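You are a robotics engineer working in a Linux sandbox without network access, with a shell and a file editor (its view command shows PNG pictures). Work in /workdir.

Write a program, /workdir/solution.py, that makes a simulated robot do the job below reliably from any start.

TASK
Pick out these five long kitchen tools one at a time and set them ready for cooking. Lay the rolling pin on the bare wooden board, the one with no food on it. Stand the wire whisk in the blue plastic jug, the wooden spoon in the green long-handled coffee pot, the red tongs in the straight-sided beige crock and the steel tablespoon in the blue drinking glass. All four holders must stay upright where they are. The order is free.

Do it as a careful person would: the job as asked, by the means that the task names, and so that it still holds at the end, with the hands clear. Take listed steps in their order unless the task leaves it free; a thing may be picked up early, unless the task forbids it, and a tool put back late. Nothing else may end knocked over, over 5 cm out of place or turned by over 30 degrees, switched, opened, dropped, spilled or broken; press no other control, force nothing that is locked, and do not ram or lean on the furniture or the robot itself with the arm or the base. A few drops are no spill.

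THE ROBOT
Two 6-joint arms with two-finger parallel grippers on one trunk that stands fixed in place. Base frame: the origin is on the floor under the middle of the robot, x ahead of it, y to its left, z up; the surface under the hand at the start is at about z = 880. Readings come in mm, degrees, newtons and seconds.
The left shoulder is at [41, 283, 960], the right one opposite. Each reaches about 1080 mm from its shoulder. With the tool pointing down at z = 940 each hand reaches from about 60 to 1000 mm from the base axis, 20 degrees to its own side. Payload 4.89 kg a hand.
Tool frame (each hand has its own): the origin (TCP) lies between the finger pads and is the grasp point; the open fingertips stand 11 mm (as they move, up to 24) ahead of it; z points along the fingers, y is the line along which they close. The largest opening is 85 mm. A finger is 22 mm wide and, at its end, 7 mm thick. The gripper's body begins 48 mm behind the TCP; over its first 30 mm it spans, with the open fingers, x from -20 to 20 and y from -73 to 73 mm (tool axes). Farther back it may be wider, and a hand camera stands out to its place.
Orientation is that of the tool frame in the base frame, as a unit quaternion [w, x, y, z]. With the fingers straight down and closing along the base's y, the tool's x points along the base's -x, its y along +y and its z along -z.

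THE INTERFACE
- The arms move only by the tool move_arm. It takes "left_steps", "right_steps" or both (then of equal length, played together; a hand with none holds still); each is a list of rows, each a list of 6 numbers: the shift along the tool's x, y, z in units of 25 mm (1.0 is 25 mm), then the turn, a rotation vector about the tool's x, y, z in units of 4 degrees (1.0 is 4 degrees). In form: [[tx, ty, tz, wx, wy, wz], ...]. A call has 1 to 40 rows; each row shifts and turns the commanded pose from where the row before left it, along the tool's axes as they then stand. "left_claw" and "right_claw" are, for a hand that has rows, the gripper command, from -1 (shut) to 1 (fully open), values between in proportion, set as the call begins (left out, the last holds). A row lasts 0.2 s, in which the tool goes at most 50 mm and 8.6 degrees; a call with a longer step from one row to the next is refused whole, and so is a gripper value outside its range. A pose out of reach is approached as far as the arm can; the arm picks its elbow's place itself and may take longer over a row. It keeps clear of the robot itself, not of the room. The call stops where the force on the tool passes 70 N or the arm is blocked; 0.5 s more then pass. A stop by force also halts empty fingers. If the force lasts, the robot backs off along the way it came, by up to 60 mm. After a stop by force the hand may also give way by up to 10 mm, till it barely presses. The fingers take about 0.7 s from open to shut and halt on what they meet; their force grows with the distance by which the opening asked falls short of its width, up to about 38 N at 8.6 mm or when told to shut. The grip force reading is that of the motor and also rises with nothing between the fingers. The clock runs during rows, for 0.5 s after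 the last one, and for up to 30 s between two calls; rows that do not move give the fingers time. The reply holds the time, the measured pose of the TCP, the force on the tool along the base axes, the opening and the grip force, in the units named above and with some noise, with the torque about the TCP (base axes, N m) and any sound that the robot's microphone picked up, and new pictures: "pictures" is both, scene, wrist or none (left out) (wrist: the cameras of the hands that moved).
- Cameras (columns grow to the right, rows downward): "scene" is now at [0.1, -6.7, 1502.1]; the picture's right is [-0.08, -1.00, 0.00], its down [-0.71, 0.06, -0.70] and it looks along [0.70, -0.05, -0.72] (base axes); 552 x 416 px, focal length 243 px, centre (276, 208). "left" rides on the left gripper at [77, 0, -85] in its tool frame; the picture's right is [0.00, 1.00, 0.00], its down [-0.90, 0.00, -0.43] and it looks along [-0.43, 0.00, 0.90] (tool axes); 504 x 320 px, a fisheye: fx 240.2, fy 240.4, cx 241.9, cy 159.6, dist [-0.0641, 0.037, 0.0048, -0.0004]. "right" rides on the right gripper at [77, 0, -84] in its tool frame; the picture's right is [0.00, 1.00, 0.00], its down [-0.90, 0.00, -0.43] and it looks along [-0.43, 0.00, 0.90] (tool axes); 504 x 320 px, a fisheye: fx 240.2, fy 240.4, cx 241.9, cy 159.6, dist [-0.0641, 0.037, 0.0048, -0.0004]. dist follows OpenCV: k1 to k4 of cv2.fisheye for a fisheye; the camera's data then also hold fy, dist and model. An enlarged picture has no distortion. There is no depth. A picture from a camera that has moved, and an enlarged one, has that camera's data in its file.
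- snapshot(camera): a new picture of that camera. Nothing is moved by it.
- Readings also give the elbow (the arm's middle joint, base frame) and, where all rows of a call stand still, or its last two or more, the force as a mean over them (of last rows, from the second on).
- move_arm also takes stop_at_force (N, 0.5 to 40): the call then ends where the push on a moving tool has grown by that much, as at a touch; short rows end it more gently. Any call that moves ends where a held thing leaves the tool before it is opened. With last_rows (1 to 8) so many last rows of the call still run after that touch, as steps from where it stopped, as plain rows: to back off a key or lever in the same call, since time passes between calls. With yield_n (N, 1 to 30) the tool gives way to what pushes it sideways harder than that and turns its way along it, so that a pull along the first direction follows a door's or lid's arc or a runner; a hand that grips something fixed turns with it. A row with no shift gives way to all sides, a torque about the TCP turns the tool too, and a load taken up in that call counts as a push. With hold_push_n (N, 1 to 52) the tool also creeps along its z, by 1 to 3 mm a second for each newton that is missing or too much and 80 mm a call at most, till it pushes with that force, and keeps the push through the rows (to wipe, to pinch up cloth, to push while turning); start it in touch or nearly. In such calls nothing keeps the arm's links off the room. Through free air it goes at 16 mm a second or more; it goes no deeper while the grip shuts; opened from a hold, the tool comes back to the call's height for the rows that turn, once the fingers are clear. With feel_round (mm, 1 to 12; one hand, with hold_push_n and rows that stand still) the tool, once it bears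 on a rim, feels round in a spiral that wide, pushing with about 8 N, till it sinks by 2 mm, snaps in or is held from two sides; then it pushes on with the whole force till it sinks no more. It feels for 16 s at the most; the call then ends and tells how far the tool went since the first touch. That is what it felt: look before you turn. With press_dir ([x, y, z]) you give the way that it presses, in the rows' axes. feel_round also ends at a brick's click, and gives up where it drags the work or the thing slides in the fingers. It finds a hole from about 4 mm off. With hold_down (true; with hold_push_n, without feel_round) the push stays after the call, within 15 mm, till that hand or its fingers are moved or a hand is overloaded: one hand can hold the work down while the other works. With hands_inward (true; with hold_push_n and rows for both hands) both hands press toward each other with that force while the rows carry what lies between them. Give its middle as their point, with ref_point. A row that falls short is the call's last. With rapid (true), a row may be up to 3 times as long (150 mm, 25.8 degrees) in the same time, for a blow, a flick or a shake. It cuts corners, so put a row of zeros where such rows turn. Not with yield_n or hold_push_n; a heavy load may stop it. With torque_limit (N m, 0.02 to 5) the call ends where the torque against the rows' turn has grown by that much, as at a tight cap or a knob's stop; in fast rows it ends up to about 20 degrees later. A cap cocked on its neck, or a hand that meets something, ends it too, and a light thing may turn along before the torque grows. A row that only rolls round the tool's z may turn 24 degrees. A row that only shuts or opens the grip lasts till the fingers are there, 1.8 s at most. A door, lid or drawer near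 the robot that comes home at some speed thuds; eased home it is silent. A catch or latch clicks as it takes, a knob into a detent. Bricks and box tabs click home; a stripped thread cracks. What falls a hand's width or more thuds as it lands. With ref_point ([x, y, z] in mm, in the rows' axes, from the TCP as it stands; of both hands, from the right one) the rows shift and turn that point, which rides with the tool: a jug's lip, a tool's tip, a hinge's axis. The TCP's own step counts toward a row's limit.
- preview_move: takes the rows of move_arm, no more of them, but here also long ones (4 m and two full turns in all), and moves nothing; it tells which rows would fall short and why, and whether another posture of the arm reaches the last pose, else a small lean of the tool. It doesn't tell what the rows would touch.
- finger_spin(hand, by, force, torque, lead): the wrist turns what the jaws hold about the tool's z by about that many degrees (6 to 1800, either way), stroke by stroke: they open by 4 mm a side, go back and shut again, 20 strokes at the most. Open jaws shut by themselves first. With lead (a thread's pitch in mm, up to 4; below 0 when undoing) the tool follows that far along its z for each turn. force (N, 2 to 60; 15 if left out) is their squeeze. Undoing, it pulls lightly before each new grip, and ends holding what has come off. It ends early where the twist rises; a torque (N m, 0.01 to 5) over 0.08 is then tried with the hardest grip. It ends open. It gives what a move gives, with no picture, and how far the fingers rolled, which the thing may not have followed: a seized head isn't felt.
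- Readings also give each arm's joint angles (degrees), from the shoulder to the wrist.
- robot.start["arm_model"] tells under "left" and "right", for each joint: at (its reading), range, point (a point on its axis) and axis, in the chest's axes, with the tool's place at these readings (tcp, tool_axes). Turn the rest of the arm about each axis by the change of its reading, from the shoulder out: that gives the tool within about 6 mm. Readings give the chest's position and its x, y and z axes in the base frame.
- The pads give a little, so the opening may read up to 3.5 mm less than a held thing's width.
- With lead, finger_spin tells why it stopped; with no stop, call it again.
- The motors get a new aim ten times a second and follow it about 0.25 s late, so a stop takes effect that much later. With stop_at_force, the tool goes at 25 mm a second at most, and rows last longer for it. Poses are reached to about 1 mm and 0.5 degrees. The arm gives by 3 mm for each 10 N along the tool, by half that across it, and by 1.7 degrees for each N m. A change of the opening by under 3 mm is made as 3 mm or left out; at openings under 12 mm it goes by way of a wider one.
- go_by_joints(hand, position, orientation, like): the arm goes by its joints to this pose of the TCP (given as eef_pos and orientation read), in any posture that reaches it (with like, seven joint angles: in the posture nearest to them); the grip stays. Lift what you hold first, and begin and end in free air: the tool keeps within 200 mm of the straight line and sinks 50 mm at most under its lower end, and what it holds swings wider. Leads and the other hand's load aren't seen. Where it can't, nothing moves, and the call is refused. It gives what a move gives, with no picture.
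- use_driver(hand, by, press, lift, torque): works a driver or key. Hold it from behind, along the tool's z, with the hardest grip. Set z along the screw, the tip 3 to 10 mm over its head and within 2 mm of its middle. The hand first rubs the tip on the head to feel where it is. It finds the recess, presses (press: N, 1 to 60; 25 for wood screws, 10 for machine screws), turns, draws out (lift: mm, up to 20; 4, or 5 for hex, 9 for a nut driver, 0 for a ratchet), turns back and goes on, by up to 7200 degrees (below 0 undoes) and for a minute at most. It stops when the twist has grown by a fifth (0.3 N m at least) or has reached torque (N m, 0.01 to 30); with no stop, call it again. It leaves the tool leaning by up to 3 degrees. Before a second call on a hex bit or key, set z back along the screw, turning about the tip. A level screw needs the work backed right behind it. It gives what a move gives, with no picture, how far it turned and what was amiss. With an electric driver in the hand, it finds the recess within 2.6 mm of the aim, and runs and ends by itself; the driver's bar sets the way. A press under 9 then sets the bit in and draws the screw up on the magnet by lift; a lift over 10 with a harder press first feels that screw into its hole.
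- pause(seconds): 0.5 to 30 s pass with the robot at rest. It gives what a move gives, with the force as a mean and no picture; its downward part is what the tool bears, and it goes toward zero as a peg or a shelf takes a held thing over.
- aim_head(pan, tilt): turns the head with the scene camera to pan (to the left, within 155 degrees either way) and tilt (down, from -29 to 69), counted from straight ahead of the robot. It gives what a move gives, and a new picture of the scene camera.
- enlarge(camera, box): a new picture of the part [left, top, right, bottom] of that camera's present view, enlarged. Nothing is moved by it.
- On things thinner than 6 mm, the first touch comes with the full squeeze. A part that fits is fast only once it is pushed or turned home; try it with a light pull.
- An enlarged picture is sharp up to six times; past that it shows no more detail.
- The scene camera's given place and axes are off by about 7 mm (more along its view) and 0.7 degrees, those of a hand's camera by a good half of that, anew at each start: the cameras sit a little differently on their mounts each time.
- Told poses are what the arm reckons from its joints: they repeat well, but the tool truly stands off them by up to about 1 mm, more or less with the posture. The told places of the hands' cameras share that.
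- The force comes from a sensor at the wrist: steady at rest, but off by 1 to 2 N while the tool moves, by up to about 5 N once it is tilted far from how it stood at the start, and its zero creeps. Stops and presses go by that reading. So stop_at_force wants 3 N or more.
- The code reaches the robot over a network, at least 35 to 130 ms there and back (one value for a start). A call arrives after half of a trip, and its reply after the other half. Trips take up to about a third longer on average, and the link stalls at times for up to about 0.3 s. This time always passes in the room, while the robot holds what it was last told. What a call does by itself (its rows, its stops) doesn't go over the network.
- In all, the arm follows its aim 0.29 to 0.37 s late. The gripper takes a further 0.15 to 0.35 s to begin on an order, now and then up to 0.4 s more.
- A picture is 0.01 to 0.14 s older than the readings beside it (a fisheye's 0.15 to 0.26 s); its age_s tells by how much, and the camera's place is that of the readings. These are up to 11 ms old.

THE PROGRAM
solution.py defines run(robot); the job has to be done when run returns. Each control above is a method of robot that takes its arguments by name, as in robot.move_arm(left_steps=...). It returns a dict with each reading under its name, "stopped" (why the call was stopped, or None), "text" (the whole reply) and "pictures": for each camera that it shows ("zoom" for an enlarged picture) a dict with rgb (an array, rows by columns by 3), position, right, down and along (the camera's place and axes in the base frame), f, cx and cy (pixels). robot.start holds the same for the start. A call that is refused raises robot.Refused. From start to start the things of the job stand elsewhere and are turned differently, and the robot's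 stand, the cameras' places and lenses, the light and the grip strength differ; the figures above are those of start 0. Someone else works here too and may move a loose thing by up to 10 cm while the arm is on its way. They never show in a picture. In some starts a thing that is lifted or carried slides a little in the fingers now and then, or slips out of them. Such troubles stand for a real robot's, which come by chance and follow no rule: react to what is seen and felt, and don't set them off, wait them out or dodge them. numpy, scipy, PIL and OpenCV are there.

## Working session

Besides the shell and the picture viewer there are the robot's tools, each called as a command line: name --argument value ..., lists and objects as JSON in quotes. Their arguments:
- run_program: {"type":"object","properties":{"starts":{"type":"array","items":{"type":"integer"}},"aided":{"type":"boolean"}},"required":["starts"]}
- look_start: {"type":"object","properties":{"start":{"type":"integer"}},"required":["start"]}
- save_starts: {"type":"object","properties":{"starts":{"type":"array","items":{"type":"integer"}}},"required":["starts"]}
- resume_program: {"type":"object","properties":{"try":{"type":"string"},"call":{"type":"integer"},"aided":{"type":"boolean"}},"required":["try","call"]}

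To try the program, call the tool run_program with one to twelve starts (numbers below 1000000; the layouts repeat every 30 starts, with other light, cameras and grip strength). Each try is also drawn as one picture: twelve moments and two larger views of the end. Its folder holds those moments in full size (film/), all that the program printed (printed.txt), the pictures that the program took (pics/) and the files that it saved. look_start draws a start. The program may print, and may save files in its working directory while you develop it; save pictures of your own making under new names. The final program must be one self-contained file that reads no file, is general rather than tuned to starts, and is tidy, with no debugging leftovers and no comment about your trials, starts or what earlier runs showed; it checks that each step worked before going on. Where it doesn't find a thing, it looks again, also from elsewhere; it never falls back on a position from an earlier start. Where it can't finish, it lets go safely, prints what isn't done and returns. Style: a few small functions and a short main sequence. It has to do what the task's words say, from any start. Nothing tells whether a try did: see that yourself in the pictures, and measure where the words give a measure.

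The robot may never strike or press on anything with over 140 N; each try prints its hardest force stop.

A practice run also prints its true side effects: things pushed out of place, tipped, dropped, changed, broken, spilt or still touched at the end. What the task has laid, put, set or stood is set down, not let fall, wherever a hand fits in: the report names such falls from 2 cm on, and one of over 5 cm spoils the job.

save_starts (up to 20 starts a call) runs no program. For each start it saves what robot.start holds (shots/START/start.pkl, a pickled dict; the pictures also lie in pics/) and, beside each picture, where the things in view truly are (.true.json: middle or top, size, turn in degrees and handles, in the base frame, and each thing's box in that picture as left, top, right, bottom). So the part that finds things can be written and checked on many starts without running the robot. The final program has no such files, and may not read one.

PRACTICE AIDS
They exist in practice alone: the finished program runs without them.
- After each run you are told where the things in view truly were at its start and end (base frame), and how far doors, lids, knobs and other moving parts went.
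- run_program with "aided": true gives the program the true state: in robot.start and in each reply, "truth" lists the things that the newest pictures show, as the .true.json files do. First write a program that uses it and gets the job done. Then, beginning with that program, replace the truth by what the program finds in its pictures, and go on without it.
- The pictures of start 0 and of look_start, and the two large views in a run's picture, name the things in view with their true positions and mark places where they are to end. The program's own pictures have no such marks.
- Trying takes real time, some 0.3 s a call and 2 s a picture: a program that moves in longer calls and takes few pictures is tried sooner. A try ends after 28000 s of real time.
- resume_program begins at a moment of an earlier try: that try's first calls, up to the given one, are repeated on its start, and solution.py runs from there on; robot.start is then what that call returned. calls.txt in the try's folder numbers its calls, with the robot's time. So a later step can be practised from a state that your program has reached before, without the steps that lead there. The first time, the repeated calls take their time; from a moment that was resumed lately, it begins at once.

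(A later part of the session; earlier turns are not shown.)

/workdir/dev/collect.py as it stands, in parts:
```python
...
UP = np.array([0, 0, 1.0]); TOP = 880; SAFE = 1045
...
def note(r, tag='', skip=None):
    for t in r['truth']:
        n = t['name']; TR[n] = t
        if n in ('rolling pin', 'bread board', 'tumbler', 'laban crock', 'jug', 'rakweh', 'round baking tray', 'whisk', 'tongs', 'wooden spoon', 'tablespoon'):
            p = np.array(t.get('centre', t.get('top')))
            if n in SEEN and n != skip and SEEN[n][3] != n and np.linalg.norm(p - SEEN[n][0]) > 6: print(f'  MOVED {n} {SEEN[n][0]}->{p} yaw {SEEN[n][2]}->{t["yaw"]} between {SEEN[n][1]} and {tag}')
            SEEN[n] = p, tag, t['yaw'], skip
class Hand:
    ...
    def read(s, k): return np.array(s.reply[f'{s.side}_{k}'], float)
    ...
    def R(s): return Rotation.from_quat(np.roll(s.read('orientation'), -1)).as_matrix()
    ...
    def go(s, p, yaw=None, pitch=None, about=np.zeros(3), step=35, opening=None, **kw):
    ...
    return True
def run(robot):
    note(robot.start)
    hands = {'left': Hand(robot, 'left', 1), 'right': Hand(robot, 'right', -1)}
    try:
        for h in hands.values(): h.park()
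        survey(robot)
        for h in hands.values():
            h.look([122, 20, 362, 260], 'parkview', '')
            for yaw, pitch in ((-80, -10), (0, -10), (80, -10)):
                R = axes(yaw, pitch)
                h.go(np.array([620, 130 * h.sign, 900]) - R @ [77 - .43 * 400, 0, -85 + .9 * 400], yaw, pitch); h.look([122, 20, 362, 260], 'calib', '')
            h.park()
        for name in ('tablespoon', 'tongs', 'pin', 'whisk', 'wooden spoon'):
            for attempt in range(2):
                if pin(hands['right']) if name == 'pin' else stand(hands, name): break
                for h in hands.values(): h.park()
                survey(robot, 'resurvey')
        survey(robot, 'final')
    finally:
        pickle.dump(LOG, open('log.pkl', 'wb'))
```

run_program --starts '[42,36]' --aided true

```text
start 42: the program ran to its end; ended at 299 s after 171 calls; force stops 0; side effects: none; picture: runs/008_start42/film.png
truly, at the start (base frame, mm): rolling pin middle [665.0, 70.0, 915.0], turned 180.0 degrees; bread board middle [570.0, -357.0, 886.0], turned -92.0 degrees; tablespoon middle [634.0, -175.0, 883.0], turned 90.0 degrees; tumbler top [1018.0, 82.0, 890.0], turned 121.0 degrees; tongs middle [704.0, -16.0, 905.0], turned 177.0 degrees; laban crock top [850.0, -180.0, 886.0], turned 90.0 degrees; whisk middle [700.0, 145.0, 911.0], turned 180.0 degrees; jug top [733.0, 389.0, 884.0], turned 103.0 degrees; wooden spoon middle [700.0, 1.0, 892.0], turned -179.0 degrees; rakweh top [586.0, 418.0, 884.0], turned 90.0 degrees; coffee pot middle [586.0, 487.0, 955.0], turned 90.0 degrees; measuring jug middle [727.0, 413.0, 945.0], turned 103.0 degrees; round baking tray middle [700.0, 70.0, 894.0], turned 90.0 degrees
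truly, at the end (base frame, mm): rolling pin middle [583.0, -357.0, 920.0], turned -92.0 degrees; bread board middle [570.0, -357.0, 886.0], turned -92.0 degrees; tablespoon middle [1005.0, 101.0, 971.0], turned 122.0 degrees; tumbler top [1018.0, 82.0, 890.0], turned 121.0 degrees; tongs middle [899.0, -172.0, 1005.0], turned -18.0 degrees; laban crock top [849.0, -174.0, 886.0], turned 92.0 degrees; whisk middle [766.0, 397.0, 1007.0], turned -165.0 degrees; jug top [733.0, 388.0, 884.0], turned 104.0 degrees; wooden spoon middle [694.0, 5.0, 892.0], turned -179.0 degrees; rakweh top [586.0, 418.0, 884.0], turned 90.0 degrees
truly, parts that move: coffee mill crank turns from 0 (shut) to 360 (open) degrees: 0 at the start, 0 to 0 on the way, 0 at the end; nutcracker crank turns from 0 (shut) to 1080 (open) degrees: 0 at the start, 0 to 0 on the way, 0 at the end; nutcracker ram slides from 0 (shut) to 31 (open) mm: 0 at the start, 0 to 0 on the way, 0 at the end; citrus press ram slides from 0 (shut) to 75 (open) mm: -0 at the start, -0 to -0 on the way, -0 at the end
  tablespoon tilt 22 touch 905.6 up 906.9
  tablespoon closed: t=56.4 w=11.3 F=31.7 [53.  0. 46.]
  plan yaw 31 pitch 68 lean 0 margin 0
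   SHORT 16.0 [ 997.   69. 1029.] [ 18.  69.   0.  31. 169.  78.  -5.]
  foot [ 1. -0. -0.]
   SHORT 17.0 [ 946.   41. 1083.] [ 17.  57.   0.  52. 175.  77.  -5.]
  rest tilt 90 yaw 122.0 c [-13.  19.  81.]
   SHORT 4.0 [ 380. -340. 1400.] [-10. -12.   0.  60.  48.  90. -10.]
  tongs closed: t=108.2 w=3.9 F=28.4 [ 19.  -6.  30.  47. -18.  48.]
  MOVED rolling pin [665.  70. 915.]->[665.  79. 915.] yaw 180.0->-179.0 between tongs:closed and tongs:lifted
  plan yaw 8 pitch 39 lean 17 margin 0
  SLID tongs peek: t=122.8 w=3.9 F=28.6 [ 20.  -6.  42.  48. -17.  61.]
  foot [-1. -1. 10.]
  rest tilt 54 yaw -18.0 c [ 52.   4. 119.]
  rolling pin closed: t=154.8 w=55.9 F=31.8 [  -0.    1.   10. -171.    2.   14.]
  pin down 930.0
  SLID rolling pin down: t=166.4 w=55.9 F=31.1 [  -1.   -0.   10. -171.    1.   10.]
  pin rests [13.  0. 34.]
  whisk tilt 30 touch 908.0 up 910.9
  whisk closed: t=191.6 w=20.0 F=31.4 [ 54.  -1.  32. -21.   0.   3.]
  plan yaw 9 pitch 41 lean 19 margin 0
  foot [-1. -0. -5.]
  rest tilt 62 yaw -165.0 c [ 33.   8. 123.]
  wooden spoon tilt 30 touch 909.7 up 910.8
  wooden spoon closed: t=242.1 w=10.8 F=31.9 [29. -0. 39. 80.  1. 71.]
   STOP stopped in row 5 (left hand): the held thing left the tool; the commanded pose is now the measured one
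  SLID wooden spoon lifted: t=245.3 w=0.0 F=24.3 [-51.   0. 177.  -1.   1. 208.]
  LOST
  wooden spoon tilt 30 touch 909.7 up 910.7
  wooden spoon closed: t=278.0 w=10.8 F=31.9 [29. -0. 39. 79. -0. 70.]
   STOP stopped in row 4 (left hand): the held thing left the tool; the commanded pose is now the measured one
  SLID wooden spoon lifted: t=281.1 w=0.0 F=22.7 [-47.  -0. 160.   4.   1. 191.]
  LOST

start 36: the program ran to its end; ended at 342 s after 177 calls; force stops 0; side effects: rolling pin was dropped, not set down; picture: runs/008_start36/film.png
truly, at the start (base frame, mm): rolling pin middle [665.0, -30.0, 915.0], turned 180.0 degrees; bread board middle [630.0, -400.0, 886.0], turned 180.0 degrees; tablespoon middle [554.0, -279.0, 883.0], turned -80.0 degrees; tumbler top [1020.0, -60.0, 890.0], turned 158.0 degrees; tongs middle [704.0, -116.0, 905.0], turned 177.0 degrees; laban crock top [850.0, -280.0, 886.0], turned 90.0 degrees; whisk middle [700.0, 45.0, 911.0], turned 180.0 degrees; jug top [740.0, 270.0, 884.0], turned 90.0 degrees; wooden spoon middle [700.0, -99.0, 892.0], turned -179.0 degrees; rakweh top [607.0, 378.0, 884.0], turned -89.0 degrees; coffee pot middle [609.0, 309.0, 955.0], turned -89.0 degrees; measuring jug middle [740.0, 295.0, 945.0], turned 90.0 degrees; round baking tray middle [700.0, -30.0, 894.0], turned 90.0 degrees; yoghurt crock middle [850.0, -280.0, 933.0], turned 90.0 degrees; dough ball middle [870.0, 225.0, 909.0], turned 90.0 degrees; dough ball middle [870.0, 300.0, 909.0], turned 90.0 degrees
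truly, at the end (base frame, mm): rolling pin middle [558.0, -304.0, 908.0], turned -179.0 degrees; bread board middle [630.0, -401.0, 886.0], turned -179.0 degrees; tablespoon middle [1046.0, -60.0, 976.0], turned 110.0 degrees; tumbler top [1020.0, -60.0, 890.0], turned 158.0 degrees; tongs middle [901.0, -273.0, 1007.0], turned -18.0 degrees; laban crock top [850.0, -280.0, 886.0], turned 90.0 degrees; whisk middle [774.0, 271.0, 1007.0], turned -179.0 degrees; wooden spoon middle [653.0, 390.0, 1005.0], turned 10.0 degrees; rakweh top [607.0, 378.0, 884.0], turned -89.0 degrees
truly, parts that move: right bowl cupboard door turns from 0 (shut) to 100 (open) degrees: 0 at the start, 0 to 0 on the way, 0 at the end; coffee mill crank turns from 0 (shut) to 360 (open) degrees: 0 at the start, 0 to 0 on the way, 0 at the end; nutcracker crank turns from 0 (shut) to 1080 (open) degrees: 0 at the start, 0 to 0 on the way, 0 at the end; nutcracker ram slides from 0 (shut) to 31 (open) mm: 0 at the start, 0 to 0 on the way, 0 at the end; citrus press ram slides from 0 (shut) to 75 (open) mm: -0 at the start, -0 to -0 on the way, -0 at the end
  tablespoon tilt 22 touch 906.1 up 907.2
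  tablespoon closed: t=62.7 w=11.2 F=21.1 [52.  5. 46.]
  plan yaw 13 pitch 56 lean 12 margin 0
  SLID tablespoon peek: t=80.0 w=11.2 F=20.3 [51.  1. 51.]
  foot [-1.  1.  2.]
  rest tilt 79 yaw 110.0 c [26.  0. 86.]
  MOVED wooden spoon [700. -99. 892.]->[701. -93. 892.] yaw -179.0->179.0 between tongs:hover and tongs:closed
  tongs closed: t=119.6 w=3.9 F=17.3 [ 18.  -6.  33.  46. -17.  51.]
  MOVED rolling pin [665. -29. 915.]->[665.  -9. 915.] yaw 180.0->-177.0 between tongs:closed and tongs:lifted
  plan yaw 0 pitch 39 lean 17 margin 0
  foot [ 0.  3. -2.]
  rest tilt 55 yaw -18.0 c [ 51.   7. 121.]
  rolling pin closed: t=169.3 w=55.1 F=21.0 [   0.    0.   23. -170.   -0.   29.]
   STOP stopped in row 9 (right hand): the held thing left the tool; the commanded pose is now the measured one
  MOVED wooden spoon [701. -93. 892.]->[ 651. -130.  892.] yaw 179.0->153.0 between rolling pin:closed and rolling pin:peek
  SLID rolling pin over: t=175.7 w=6.0 F=2.0 [  17.   -9.  107. -153.   -9.  106.]
  pin down 916.4
  SLID rolling pin down: t=181.6 w=0.0 F=11.0 [   7.   96.    8. -163.   98.    8.]
  pin rests [-7. 96. 22.]
  whisk tilt 22 touch 907.3 up 910.3
  whisk closed: t=207.8 w=20.0 F=20.9 [ 57.  -1.  22. -22.  -0.   4.]
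  plan yaw -1 pitch 49 lean 19 margin 0
  foot [-2. -3. -4.]
  rest tilt 62 yaw -179.0 c [ 34.   1. 123.]
  wooden spoon tilt 30 touch 909.0 up 910.8
  wooden spoon closed: t=261.2 w=11.7 F=20.7 [29.  2. 39. 79.  6. 70.]
   STOP stopped in row 6 (left hand): the held thing left the tool; the commanded pose is now the measured one
  SLID wooden spoon lifted: t=264.8 w=0.0 F=14.9 [-49.  -3. 178.   1.  -1. 209.]
  LOST
  wooden spoon tilt 30 touch 909.2 up 911.0
  wooden spoon closed: t=299.8 w=10.9 F=20.7 [29.  0. 39. 79.  2. 70.]
  plan yaw 10 pitch 43 lean 17 margin 0
  SLID wooden spoon peek: t=317.4 w=10.4 F=20.5 [26.  0. 51. 70.  0. 92.]
  foot [-1.  1.  9.]
  SLID wooden spoon down: t=327.1 w=10.4 F=21.2 [30.  0. 46. 79.  1. 79.]
  rest tilt 52 yaw 10.0 c [ 46.  12. 121.]
```

```bash
cd /workdir
grep -n -E " (23[89]|24[0-6])\.[0-9] s" runs/008_start42/calls.txt; python3 - <<'EOF'
s=open('/workdir/dev/collect.py').read()
s=s[:s.index('def run(robot)')]+'''def run(robot):
    h = Hand(robot, 'left', 1); h.yaw, h.pitch = -179, -30
    name='wooden spoon'
    for k in range(14):
        ok = h.go(h.p + 12 * UP, step=6, pictures='wrist'); note(h.reply, '', name); t = TR[name]
        print(ok, h.reply['time'], h.p, h.read('grip_width'), h.read('grip_force'), (h.R.T @ (t['centre'] - h.p)).round(), (h.R.T @ (t['handles'][0] - h.p)).round(), t['tilt'], t['foot_top_z'])
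        if not ok: break
'''
open('/workdir/solution.py','w').write(s)
EOF
```

```text
130:130 239.0 s move_arm
131:131 240.3 s move_arm
132:132 242.1 s move_arm
133:133 242.2 s enlarge
134:134 243.4 s move_arm
135:135 245.3 s move_arm
136:136 245.3 s enlarge
```

```bash
cd /workdir; ls -la . dev runs
```

```text
.:
total 48
drwxr-xr-x  8 agent agent  4096 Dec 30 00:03 .
drwxr-xr-x 22 root  root   4096 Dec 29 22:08 ..
drwxr-xr-x  2 agent agent  4096 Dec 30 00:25 dev
drwxr-xr-x  2 agent agent  4096 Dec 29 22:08 pics
drwxr-xr-x 11 agent agent  4096 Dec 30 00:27 runs
drwxr-xr-x 32 agent agent  4096 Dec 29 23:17 shots
-rw-r--r--  1 agent agent 11565 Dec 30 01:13 solution.py
drwxr-xr-x  3 agent agent  4096 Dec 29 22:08 start0
drwxr-xr-x  2 agent agent  4096 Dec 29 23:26 view

dev:
total 36
drwxr-xr-x 2 agent agent  4096 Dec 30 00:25 .
drwxr-xr-x 8 agent agent  4096 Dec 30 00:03 ..
-rw-r--r-- 1 agent agent  2328 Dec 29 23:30 base.py
-rw-r--r-- 1 agent agent 12066 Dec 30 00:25 collect.py
-rw-r--r-- 1 agent agent  2868 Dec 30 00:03 mech.py
-rw-r--r-- 1 agent agent   785 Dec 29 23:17 mont.py
-rw-r--r-- 1 agent agent  1289 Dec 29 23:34 pics.py

runs:
total 44
drwxr-xr-x 11 agent agent 4096 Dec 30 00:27 .
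drwxr-xr-x  8 agent agent 4096 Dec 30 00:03 ..
drwxr-xr-x  3 agent agent 4096 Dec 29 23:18 003_start7
drwxr-xr-x  4 agent agent 4096 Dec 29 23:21 004_start0
drwxr-xr-x  4 agent agent 4096 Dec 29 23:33 005_start0
drwxr-xr-x  4 agent agent 4096 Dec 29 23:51 006_start0
drwxr-xr-x  4 agent agent 4096 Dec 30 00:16 007_start0
drwxr-xr-x  4 agent agent 4096 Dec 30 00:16 007_start1
drwxr-xr-x  4 agent agent 4096 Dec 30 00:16 007_start6
drwxr-xr-x  4 agent agent 4096 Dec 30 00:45 008_start36
drwxr-xr-x  4 agent agent 4096 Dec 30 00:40 008_start42
```

```bash
cd /workdir; cat dev/collect.py; cat dev/pics.py; cat dev/mont.py
```

```text
import pickle
from types import SimpleNamespace as NS
import numpy as np
from scipy.spatial.transform import Rotation
UP = np.array([0, 0, 1.0]); TOP = 880; SAFE = 1045
def unit(a): return np.array([np.cos(np.radians(a)), np.sin(np.radians(a)), 0])
def wrap(a): return (a + 180) % 360 - 180
def axes(yaw, pitch): return Rotation.from_euler('ZY', [yaw, 180 - pitch], degrees=True).as_matrix()
def at_height(p, z): return np.array([p[0], p[1], z], float)
BALLS = np.array([[0, 48, -55, 22], [0, -48, -55, 22], [0, 0, -90, 40], [0, 0, -135, 42], [0, 0, -185, 42], [0, 0, -242, 55], [77, 0, -92, 32]])
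LOG = []; TR = {}; SEEN = {}
def note(r, tag='', skip=None):
    for t in r['truth']:
        n = t['name']; TR[n] = t
        if n in ('rolling pin', 'bread board', 'tumbler', 'laban crock', 'jug', 'rakweh', 'round baking tray', 'whisk', 'tongs', 'wooden spoon', 'tablespoon'):
            p = np.array(t.get('centre', t.get('top')))
            if n in SEEN and n != skip and SEEN[n][3] != n and np.linalg.norm(p - SEEN[n][0]) > 6: print(f'  MOVED {n} {SEEN[n][0]}->{p} yaw {SEEN[n][2]}->{t["yaw"]} between {SEEN[n][1]} and {tag}')
            SEEN[n] = p, tag, t['yaw'], skip
class Hand:
    def __init__(s, robot, side, sign):
        s.robot, s.side, s.sign, s.reply = robot, side, sign, robot.start
        s.yaw = s.pitch = 0.0
    def read(s, k): return np.array(s.reply[f'{s.side}_{k}'], float)
    @property
    def p(s): return s.read('eef_pos')
    @property
    def R(s): return Rotation.from_quat(np.roll(s.read('orientation'), -1)).as_matrix()
    def posture(s, p, R):
        base = np.array([60, 420 * s.sign, 960])
        c = p - 242 * R[:, 2] - base
        az = np.degrees(np.arctan2(c[1], c[0]) + s.sign * np.arcsin(min(1, 134 / np.hypot(*c[:2]))))
        a = np.cross(R[:, 2], unit(az + 90))
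        w = c - 100 * a / np.linalg.norm(a)
        return az, np.hypot(w @ unit(az), w[2]), base + w
    def margin(s, p, R, obstacles):
        az, stretch, w = s.posture(p, R)
        c = np.vstack([p + BALLS[:, :3] @ R.T, w, w + 127 * s.sign * unit(az + 90)]); r = np.r_[BALLS[:, 3], 55, 48]
        room = min(np.min(np.hypot(np.maximum(0, np.hypot(*(c[:, :2] - (x, y)).T) - rad), np.maximum(0, c[:, 2] - top)) - r) for x, y, rad, top in obstacles)
        return min(room - 8, 808 - stretch)
    def within_reach(s, p, R):
        p = np.array(p, float)
        while s.posture(p, R)[1] > 808: p -= 3 * unit(s.posture(p, R)[0])
        return p
    def go(s, p, yaw=None, pitch=None, about=np.zeros(3), step=35, opening=None, **kw):
        a = np.r_[s.p + s.R @ about, s.yaw, s.pitch]
        s.yaw = s.yaw if yaw is None else yaw; s.pitch = s.pitch if pitch is None else pitch
        b = np.r_[p, s.yaw, s.pitch]
        turn = np.linalg.norm((b - a)[3:])
        n = int(max((np.linalg.norm((b - a)[:3]) + np.radians(turn) * np.linalg.norm(about)) / step, turn / 6)) + 1
        p0, R0, rows = s.p, s.R, []
        for q in np.linspace(a, b, n + 1)[1:]:
            R1 = axes(*q[3:]); p1 = s.within_reach(q[:3] - R1 @ about, R1)
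            rows.append(np.r_[R0.T @ (p1 - p0) / 25, Rotation.from_matrix(R0.T @ R1).as_rotvec(degrees=True) / 4].tolist())
            p0, R0 = p1, R1
        rows += [[0.0] * 6] * 2
        if opening is not None: kw[s.side + '_claw'] = opening / 42.5 - 1
        for i in range(0, len(rows), 40):
            s.reply = s.robot.move_arm(**{s.side + '_steps': rows[i:i + 40]}, **kw)
            if s.reply['stopped']:
                if 'as was asked' not in s.reply['stopped']: print('   STOP', s.reply['stopped'][:150])
                return False
        err = np.linalg.norm(s.p - p0)
        if err > 4: print('   SHORT', err.round(), p0.round(), s.read('joint angles').round())
        return True
    def grip(s, mm, n=3):
        s.reply = s.robot.move_arm(**{s.side + '_steps': [[0] * 6] * n, s.side + '_claw': mm / 42.5 - 1})
        return float(s.read('grip_width'))
    def park(s): s.go([380, 340 * s.sign, 1400], 0, 0)
    def look(s, box, kind, name, held=False, **extra):
        r = s.robot.enlarge(camera=s.side, box=box); note(r, f'{name}:{kind}', name if held else None)
        LOG.append(dict(kind=kind, name=name, side=s.side, p=s.p, R=s.R, truth={t['name']: t for t in r['truth']}, all=dict(TR), width=float(s.read('grip_width')), **extra))
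MID, FULL, UPPER = [82, 0, 402, 320], [0, 0, 504, 320], [82, 0, 402, 160]
def survey(robot, kind='survey'):
    for pan in (28, 0, -28):
        r = robot.aim_head(pan=pan, tilt=42); note(r, kind)
        f = r['pictures']['scene']['f']
        r = robot.enlarge(camera='scene', box=[276 - .46 * f, 208 - .345 * f, 276 + .46 * f, 208 + .345 * f]); note(r, kind)
        LOG.append(dict(kind=kind, truth={t['name']: t for t in r['truth']}, all=dict(TR)))
HOLD = {'tumbler': NS(r=36, rim=985, floor=890), 'laban crock': NS(r=55, rim=985, floor=886), 'jug': NS(r=58, rim=1010, floor=884), 'rakweh': NS(r=52, rim=990, floor=884)}
T = {'tablespoon': NS(side='right', holder='tumbler', L=177, s=150, w0=30, lean=12, tilt=22, z=2, lift=1.2),
     'tongs': NS(side='right', holder='laban crock', L=281, s=172, w0=24, lean=17, tilt=34, z=23, lift=0),
     'whisk': NS(side='left', holder='jug', L=289, s=200, w0=50, lean=19, tilt=30, z=17, lift=3),
     'wooden spoon': NS(side='left', holder='rakweh', L=295, s=185, w0=36, lean=17, tilt=30, z=10, lift=1.5)}
STANDING = []
def obstacles(): return [(*TR[n]['top'][:2], h.r, h.rim) for n, h in HOLD.items() if n in TR] + STANDING
def lying(name):
    t = TR[name]; c = np.array(t['centre'])
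    if name == 'tablespoon': return c + 89 * unit(t['yaw'] + 90), t['yaw'] - 90
    if name == 'tongs': return np.array(t['handles'][0]) - 116 * unit(t['yaw']), t['yaw']
    if name == 'wooden spoon': return c - 148 * unit(t['yaw']), t['yaw']
    return c + 144 * unit(t['yaw']), t['yaw'] + 180
def inhand(h, name, tag, ref):
    t = TR[name]
    v = np.r_[h.R.T @ (t['centre'] - h.p), h.R.T @ (t['handles'][0] - h.p) if 'handles' in t else []]
    if not ref or abs(v - ref[-1]).max() > 2.6: print(f"  {'SLID ' if ref else ''}{name} {tag}: t={h.reply['time']} w={h.read('grip_width')} F={h.read('grip_force')} {v.round()}"); ref.append(v)
def stand(hands, name):
    t = T[name]; h = hands[t.side]; H = HOLD[t.holder]; ref = []
    for attempt in range(4):
        foot, yaw = lying(name)
        g = at_height(foot + t.s * unit(yaw), TOP + t.z)
        if name == 'tongs': g += 21.5 * unit(yaw + 90); yaw += 5.7
        az = h.posture(g, axes(0, 0))[0]; yaw = az + np.clip(wrap(yaw - az), -165, 165)
        tilt = max(np.arange(t.tilt, -1, -2), key=lambda k: min(0, *(h.margin(g - 15 * axes(yaw, -k)[:, 2] + d * UP, axes(yaw, -k), obstacles()) for d in (0, 20))))
        q = g - 15 * axes(yaw, -tilt)[:, 2]
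        if attempt == 0:
            h.go(q + 250 * UP, yaw, -tilt, opening=85); h.look(MID, 'above', name)
        h.go(q + 100 * UP, yaw, -tilt); h.look(MID, 'hover', name)
        if np.linalg.norm(lying(name)[0] - foot) < 4: break
    h.go(q + 45 * UP, opening=t.w0); h.go(q + 22 * UP, step=5, stop_at_force=4)
    if name == 'tongs': h.go(q + 5 * UP, step=3, stop_at_force=4)
    else:
        h.go(q - 8 * UP, step=2, stop_at_force=4); z = h.p[2]
        h.go(h.p + t.lift * UP); print(f'  {name} tilt {tilt} touch {z} up {h.p[2]}')
    w = h.grip(0)
    tip = h.R.T @ (at_height(foot, TOP + t.z) - h.p)
    if name != 'tongs': tip[1] = 0
    ex = dict(tip=tip, tilt=tilt)
    h.look(UPPER, 'closed', name, **ex); inhand(h, name, 'closed', ref)
    if w < 2: print('  EMPTY'); h.go(h.p + 100 * UP, opening=40); return False
    h.go(h.p + 30 * UP, step=10); h.go(at_height(h.p, 1070)); h.look(UPPER, 'lifted', name, True, **ex); inhand(h, name, 'lifted', ref)
    def plan():
        c = np.array(TR[t.holder]['top']); az = h.posture(c, axes(0, 0))[0]
        def merit(o):
            R = axes(az + o[0], 90 - tilt - o[1])
            return min(0, *(h.margin(at_height(c, z) - R @ tip, R, obstacles()) for z in (H.floor, H.rim + 12))) - abs(o[0]) / 60 + o[1] / 6
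        o = max(((y, l) for y in range(-60, 61, 10) for l in range(t.lean, -13, -3)), key=merit)
        return c, az + o[0], 90 - tilt - o[1], merit(o) + abs(o[0]) / 60 - o[1] / 6
    c, iy, ip, m = plan()
    if h.read('grip_width') < 2: print('  LOST'); return False
    h.go(at_height(h.p - [50, 0, 0], SAFE + axes(0, 0)[2] @ -tip), iy, 0)
    for attempt in range(3):
        c, iy, ip, m = plan(); print(f'  plan yaw {iy:.0f} pitch {ip} lean {90 - tilt - ip} margin {m:.0f}')
        h.go(at_height(c - 80 * unit(iy), SAFE), iy, ip, about=tip)
        h.look(FULL, 'peek', name, True, **ex); h.look(UPPER, 'peek_up', name, True, **ex); inhand(h, name, 'peek', ref)
        if h.read('grip_width') < 2: print('  LOST'); return False
        if np.linalg.norm(c - TR[t.holder]['top']) > 4: continue
        h.go(at_height(c, H.rim + 12), about=tip, step=20); h.look(FULL, 'mouth', name, True, **ex); inhand(h, name, 'mouth', ref)
        if np.linalg.norm(c - TR[t.holder]['top']) < 4: break
        h.go(h.p + 50 * UP)
    if h.read('grip_width') < 2: print('  LOST'); return False
    if h.go(at_height(c, H.floor + 14), about=tip, step=5, stop_at_force=4): h.go(h.p - 30 * UP, step=1.6, stop_at_force=3)
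    print('  foot', (h.p + h.R @ tip - c).round())
    h.look(FULL, 'down', name, True, **ex); inhand(h, name, 'down', ref)
    h.grip(t.w0, 5)
    h.go(h.p - 60 * h.R[:, 2] + 15 * UP, step=12); h.look(FULL, 'free', name, True, **ex)
    print(f"  rest tilt {TR[name]['tilt']} yaw {TR[name]['yaw']} c {np.array(TR[name]['centre']) - c}")
    STANDING.extend((*(c + f * t.L * .5 * unit(iy))[:2], 35, H.floor + t.L * (f + .1) * .95) for f in (.55, .9))
    h.go(h.p - 40 * h.R[:, 2] + 80 * UP); h.park()
    return True
def pin(h):
    name = 'rolling pin'; ref = []
    for attempt in range(4):
        g = np.array(TR[name]['centre']); yaw = (TR[name]['yaw'] + 70) % 180 - 70
        if attempt == 0: h.go(g + 250 * UP, yaw, 0, opening=85); h.look(MID, 'above', name)
        h.go(g + 130 * UP, yaw, -20); h.look(FULL, 'hover', name)
        if np.linalg.norm(g - TR[name]['centre']) < 4: break
    h.go(g + 55 * UP, yaw, 0, opening=78); h.go(g + 0 * UP, step=5, stop_at_force=5); h.grip(0)
    h.look(FULL, 'closed', name); inhand(h, name, 'closed', ref)
    h.go(h.p + 40 * UP, step=12); h.go(at_height(h.p - [60, 0, 0], 1015), step=25)
    for attempt in range(3):
        B = TR['bread board']; yaw = (B['yaw'] + 90) % 180 - 90; c = np.array(B['centre']) - [65 * (abs(yaw) < 30), 0, 0]
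        h.go(at_height(c, 1015), yaw); h.look(FULL, 'peek', name, True); inhand(h, name, 'over', ref)
        if np.linalg.norm(np.array(B['centre']) - TR['bread board']['centre']) < 4: break
    if h.read('grip_width') < 2: print('  LOST'); return False
    h.go(at_height(c, 940), step=20); h.go(at_height(c, 900), step=2.5, stop_at_force=6); print('  pin down', h.p[2]); h.look(FULL, 'down', name, True); inhand(h, name, 'down', ref)
    h.grip(80); h.go(h.p + 150 * UP); h.look(FULL, 'free', name, True); print('  pin rests', np.array(TR[name]['centre']) - c); h.park()
    return True
def run(robot):
    note(robot.start)
    hands = {'left': Hand(robot, 'left', 1), 'right': Hand(robot, 'right', -1)}
    try:
        for h in hands.values(): h.park()
        survey(robot)
        for h in hands.values():
            h.look([122, 20, 362, 260], 'parkview', '')
            for yaw, pitch in ((-80, -10), (0, -10), (80, -10)):
                R = axes(yaw, pitch)
                h.go(np.array([620, 130 * h.sign, 900]) - R @ [77 - .43 * 400, 0, -85 + .9 * 400], yaw, pitch); h.look([122, 20, 362, 260], 'calib', '')
            h.park()
        for name in ('tablespoon', 'tongs', 'pin', 'whisk', 'wooden spoon'):
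            for attempt in range(2):
                if pin(hands['right']) if name == 'pin' else stand(hands, name): break
                for h in hands.values(): h.park()
                survey(robot, 'resurvey')
        survey(robot, 'final')
    finally:
        pickle.dump(LOG, open('log.pkl', 'wb'))
import json, glob, numpy as np, cv2
def load(f):
    f=f[:-4] if f.endswith('.png') else f
    p=json.load(open(f+'.json'))
    p={k:(np.array(v) if isinstance(v,list) else v) for k,v in p.items()}
    p['rgb']=cv2.imread(f+'.png')[...,::-1].copy()
    return p
def project(p,X):
    d=np.asarray(X,float)-p['position']
    z=d@p['along']
    return np.stack([p['cx']+p['f']*(d@p['right'])/z, p['cy']+p['f']*(d@p['down'])/z],-1)
def ortho(p,o,ex,ey,w,h,res):
    u=(np.arange(int(w/res))*res-w/2); v=(np.arange(int(h/res))*res-h/2)
    X=np.array(o,float)+u[None,:,None]*np.array(ex,float)+v[:,None,None]*np.array(ey,float)
    m=project(p,X).astype(np.float32)-0.5
    return cv2.remap(p['rgb'],m[...,0],m[...,1],cv2.INTER_CUBIC)
def grid(im,w,h,res,step=20):
    im=np.ascontiguousarray(im[...,::-1])
    ov=im.copy()
    for x in range(-int(w/2//step)*step,int(w/2)+1,step):
        c=int((x+w/2)/res); cv2.line(ov,(c,0),(c,im.shape[0]),(0,255,0) if x%100 else (0,255,255),1); cv2.putText(im,str(x),(c+1,10),0,0.33,(255,0,255),1);cv2.putText(ov,str(x),(c+1,10),0,0.33,(255,0,255),1)
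    for y in range(-int(h/2//step)*step,int(h/2)+1,step):
        c=int((y+h/2)/res); cv2.line(ov,(0,c),(im.shape[1],c),(0,255,0) if y%100 else (0,255,255),1)
    return cv2.addWeighted(im,0.7,ov,0.3,0)
import sys, numpy as np, cv2
def montage(ims, cols, labels=None):
    h=max(i.shape[0] for i in ims); w=max(i.shape[1] for i in ims)
    rows=(len(ims)+cols-1)//cols
    out=np.zeros((rows*h,cols*w,3),np.uint8)
    for k,i in enumerate(ims):
        r,c=divmod(k,cols)
        if i.ndim==2: i=np.dstack([i]*3)
        out[r*h:r*h+i.shape[0],c*w:c*w+i.shape[1]]=i
        if labels is not None: cv2.putText(out,str(labels[k]),(c*w+4,r*h+18),0,0.6,(0,255,255),2)
    return out
if __name__=='__main__':
    out=sys.argv[1]; cols=int(sys.argv[2]); sc=float(sys.argv[3])
    ims=[cv2.resize(cv2.imread(f),None,fx=sc,fy=sc,interpolation=cv2.INTER_CUBIC if sc>1 else cv2.INTER_AREA) for f in sys.argv[4:]]
    cv2.imwrite(out,montage(ims,cols,[f.split('/')[-1][:-4] for f in sys.argv[4:]]))
```

```bash
cd /workdir; tail -25 solution.py; sed -n 125,150p runs/008_start42/calls.txt | cut -c1-200
```

```text
def pin(h):
    name = 'rolling pin'; ref = []
    for attempt in range(4):
        g = np.array(TR[name]['centre']); yaw = (TR[name]['yaw'] + 70) % 180 - 70
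        if attempt == 0: h.go(g + 250 * UP, yaw, 0, opening=85); h.look(MID, 'above', name)
        h.go(g + 130 * UP, yaw, -20); h.look(FULL, 'hover', name)
        if np.linalg.norm(g - TR[name]['centre']) < 4: break
    h.go(g + 55 * UP, yaw, 0, opening=78); h.go(g + 0 * UP, step=5, stop_at_force=5); h.grip(0)
    h.look(FULL, 'closed', name); inhand(h, name, 'closed', ref)
    h.go(h.p + 40 * UP, step=12); h.go(at_height(h.p - [60, 0, 0], 1015), step=25)
    for attempt in range(3):
        B = TR['bread board']; yaw = (B['yaw'] + 90) % 180 - 90; c = np.array(B['centre']) - [65 * (abs(yaw) < 30), 0, 0]
        h.go(at_height(c, 1015), yaw); h.look(FULL, 'peek', name, True); inhand(h, name, 'over', ref)
        if np.linalg.norm(np.array(B['centre']) - TR['bread board']['centre']) < 4: break
    if h.read('grip_width') < 2: print('  LOST'); return False
    h.go(at_height(c, 940), step=20); h.go(at_height(c, 900), step=2.5, stop_at_force=6); print('  pin down', h.p[2]); h.look(FULL, 'down', name, True); inhand(h, name, 'down', ref)
    h.grip(80); h.go(h.p + 150 * UP); h.look(FULL, 'free', name, True); print('  pin rests', np.array(TR[name]['centre']) - c); h.park()
    return True
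def run(robot):
    h = Hand(robot, 'left', 1); h.yaw, h.pitch = -179, -30
    name='wooden spoon'
    for k in range(14):
        ok = h.go(h.p + 12 * UP, step=6, pictures='wrist'); note(h.reply, '', name); t = TR[name]
        print(ok, h.reply['time'], h.p, h.read('grip_width'), h.read('grip_force'), (h.R.T @ (t['centre'] - h.p)).round(), (h.R.T @ (t['handles'][0] - h.p)).round(), t['tilt'], t['foot_top_z'])
        if not ok: break
125 230.1 s enlarge
126 232.1 s move_arm
127 232.2 s enlarge
128 234.2 s move_arm
129 236.3 s move_arm
130 239.0 s move_arm
131 240.3 s move_arm
132 242.1 s move_arm
133 242.2 s enlarge
134 243.4 s move_arm
135 245.3 s move_arm
136 245.3 s enlarge
137 252.7 s move_arm
138 253.9 s move_arm
139 255.6 s aim_head
140 255.7 s enlarge
141 257.0 s aim_head
142 257.1 s enlarge
143 258.5 s aim_head
144 258.5 s enlarge
145 265.8 s move_arm
146 265.8 s enlarge
147 267.9 s move_arm
148 267.9 s enlarge
149 270.0 s move_arm
150 272.1 s move_arm
```

resume_program --try "008_start42" --call 133 --aided true

```text
start 42: the program ran to its end; ended at 244 s after 1 calls; force stops 0; side effects: wooden spoon is still touched; picture: runs/009_start42/film.png
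truly, at the start (base frame, mm): rolling pin middle [665.0, 70.0, 915.0], turned 180.0 degrees; bread board middle [570.0, -357.0, 886.0], turned -92.0 degrees; tablespoon middle [634.0, -175.0, 883.0], turned 90.0 degrees; tumbler top [1018.0, 82.0, 890.0], turned 121.0 degrees; tongs middle [704.0, -16.0, 905.0], turned 177.0 degrees; laban crock top [850.0, -180.0, 886.0], turned 90.0 degrees; whisk middle [700.0, 145.0, 911.0], turned 180.0 degrees; jug top [733.0, 389.0, 884.0], turned 103.0 degrees; wooden spoon middle [700.0, 1.0, 892.0], turned -179.0 degrees; rakweh top [586.0, 418.0, 884.0], turned 90.0 degrees; coffee pot middle [586.0, 487.0, 955.0], turned 90.0 degrees; measuring jug middle [727.0, 413.0, 945.0], turned 103.0 degrees; round baking tray middle [700.0, 70.0, 894.0], turned 90.0 degrees
truly, at the end (base frame, mm): rolling pin middle [583.0, -357.0, 920.0], turned -92.0 degrees; bread board middle [570.0, -357.0, 886.0], turned -92.0 degrees; tablespoon middle [1005.0, 101.0, 971.0], turned 122.0 degrees; tumbler top [1018.0, 82.0, 890.0], turned 121.0 degrees; tongs middle [899.0, -172.0, 1005.0], turned -18.0 degrees; laban crock top [849.0, -174.0, 886.0], turned 92.0 degrees; whisk middle [766.0, 397.0, 1007.0], turned -165.0 degrees; wooden spoon middle [699.0, 4.0, 892.0], turned -179.0 degrees; rakweh top [586.0, 418.0, 884.0], turned 90.0 degrees; round baking tray middle [700.0, 70.0, 894.0], turned 90.0 degrees; yoghurt crock middle [849.0, -174.0, 933.0], turned 92.0 degrees; walnut middle [1000.0, -68.0, 900.0], turned 90.0 degrees; walnut middle [1000.0, -120.0, 900.0], turned 110.0 degrees; walnut tray middle [1000.0, -120.0, 888.0], turned -90.0 degrees; orange half middle [823.0, -325.0, 915.0], turned 90.0 degrees;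 coffee bean beaker middle [970.0, 199.0, 923.0], turned -90.0 degrees
truly, parts that move: coffee mill crank turns from 0 (shut) to 360 (open) degrees: 0 at the start, 0 to 0 on the way, 0 at the end; nutcracker crank turns from 0 (shut) to 1080 (open) degrees: 0 at the start, 0 to 0 on the way, 0 at the end; nutcracker ram slides from 0 (shut) to 31 (open) mm: 0 at the start, 0 to 0 on the way, 0 at the end
   STOP stopped in row 5 (left hand): the held thing left the tool; the commanded pose is now the measured one
False 243.6 [654.8   3.4 923.1] 0.0 23.7 [23.  0. 49.] [74.  0. 81.] 6 [882.0, 902.0]
```

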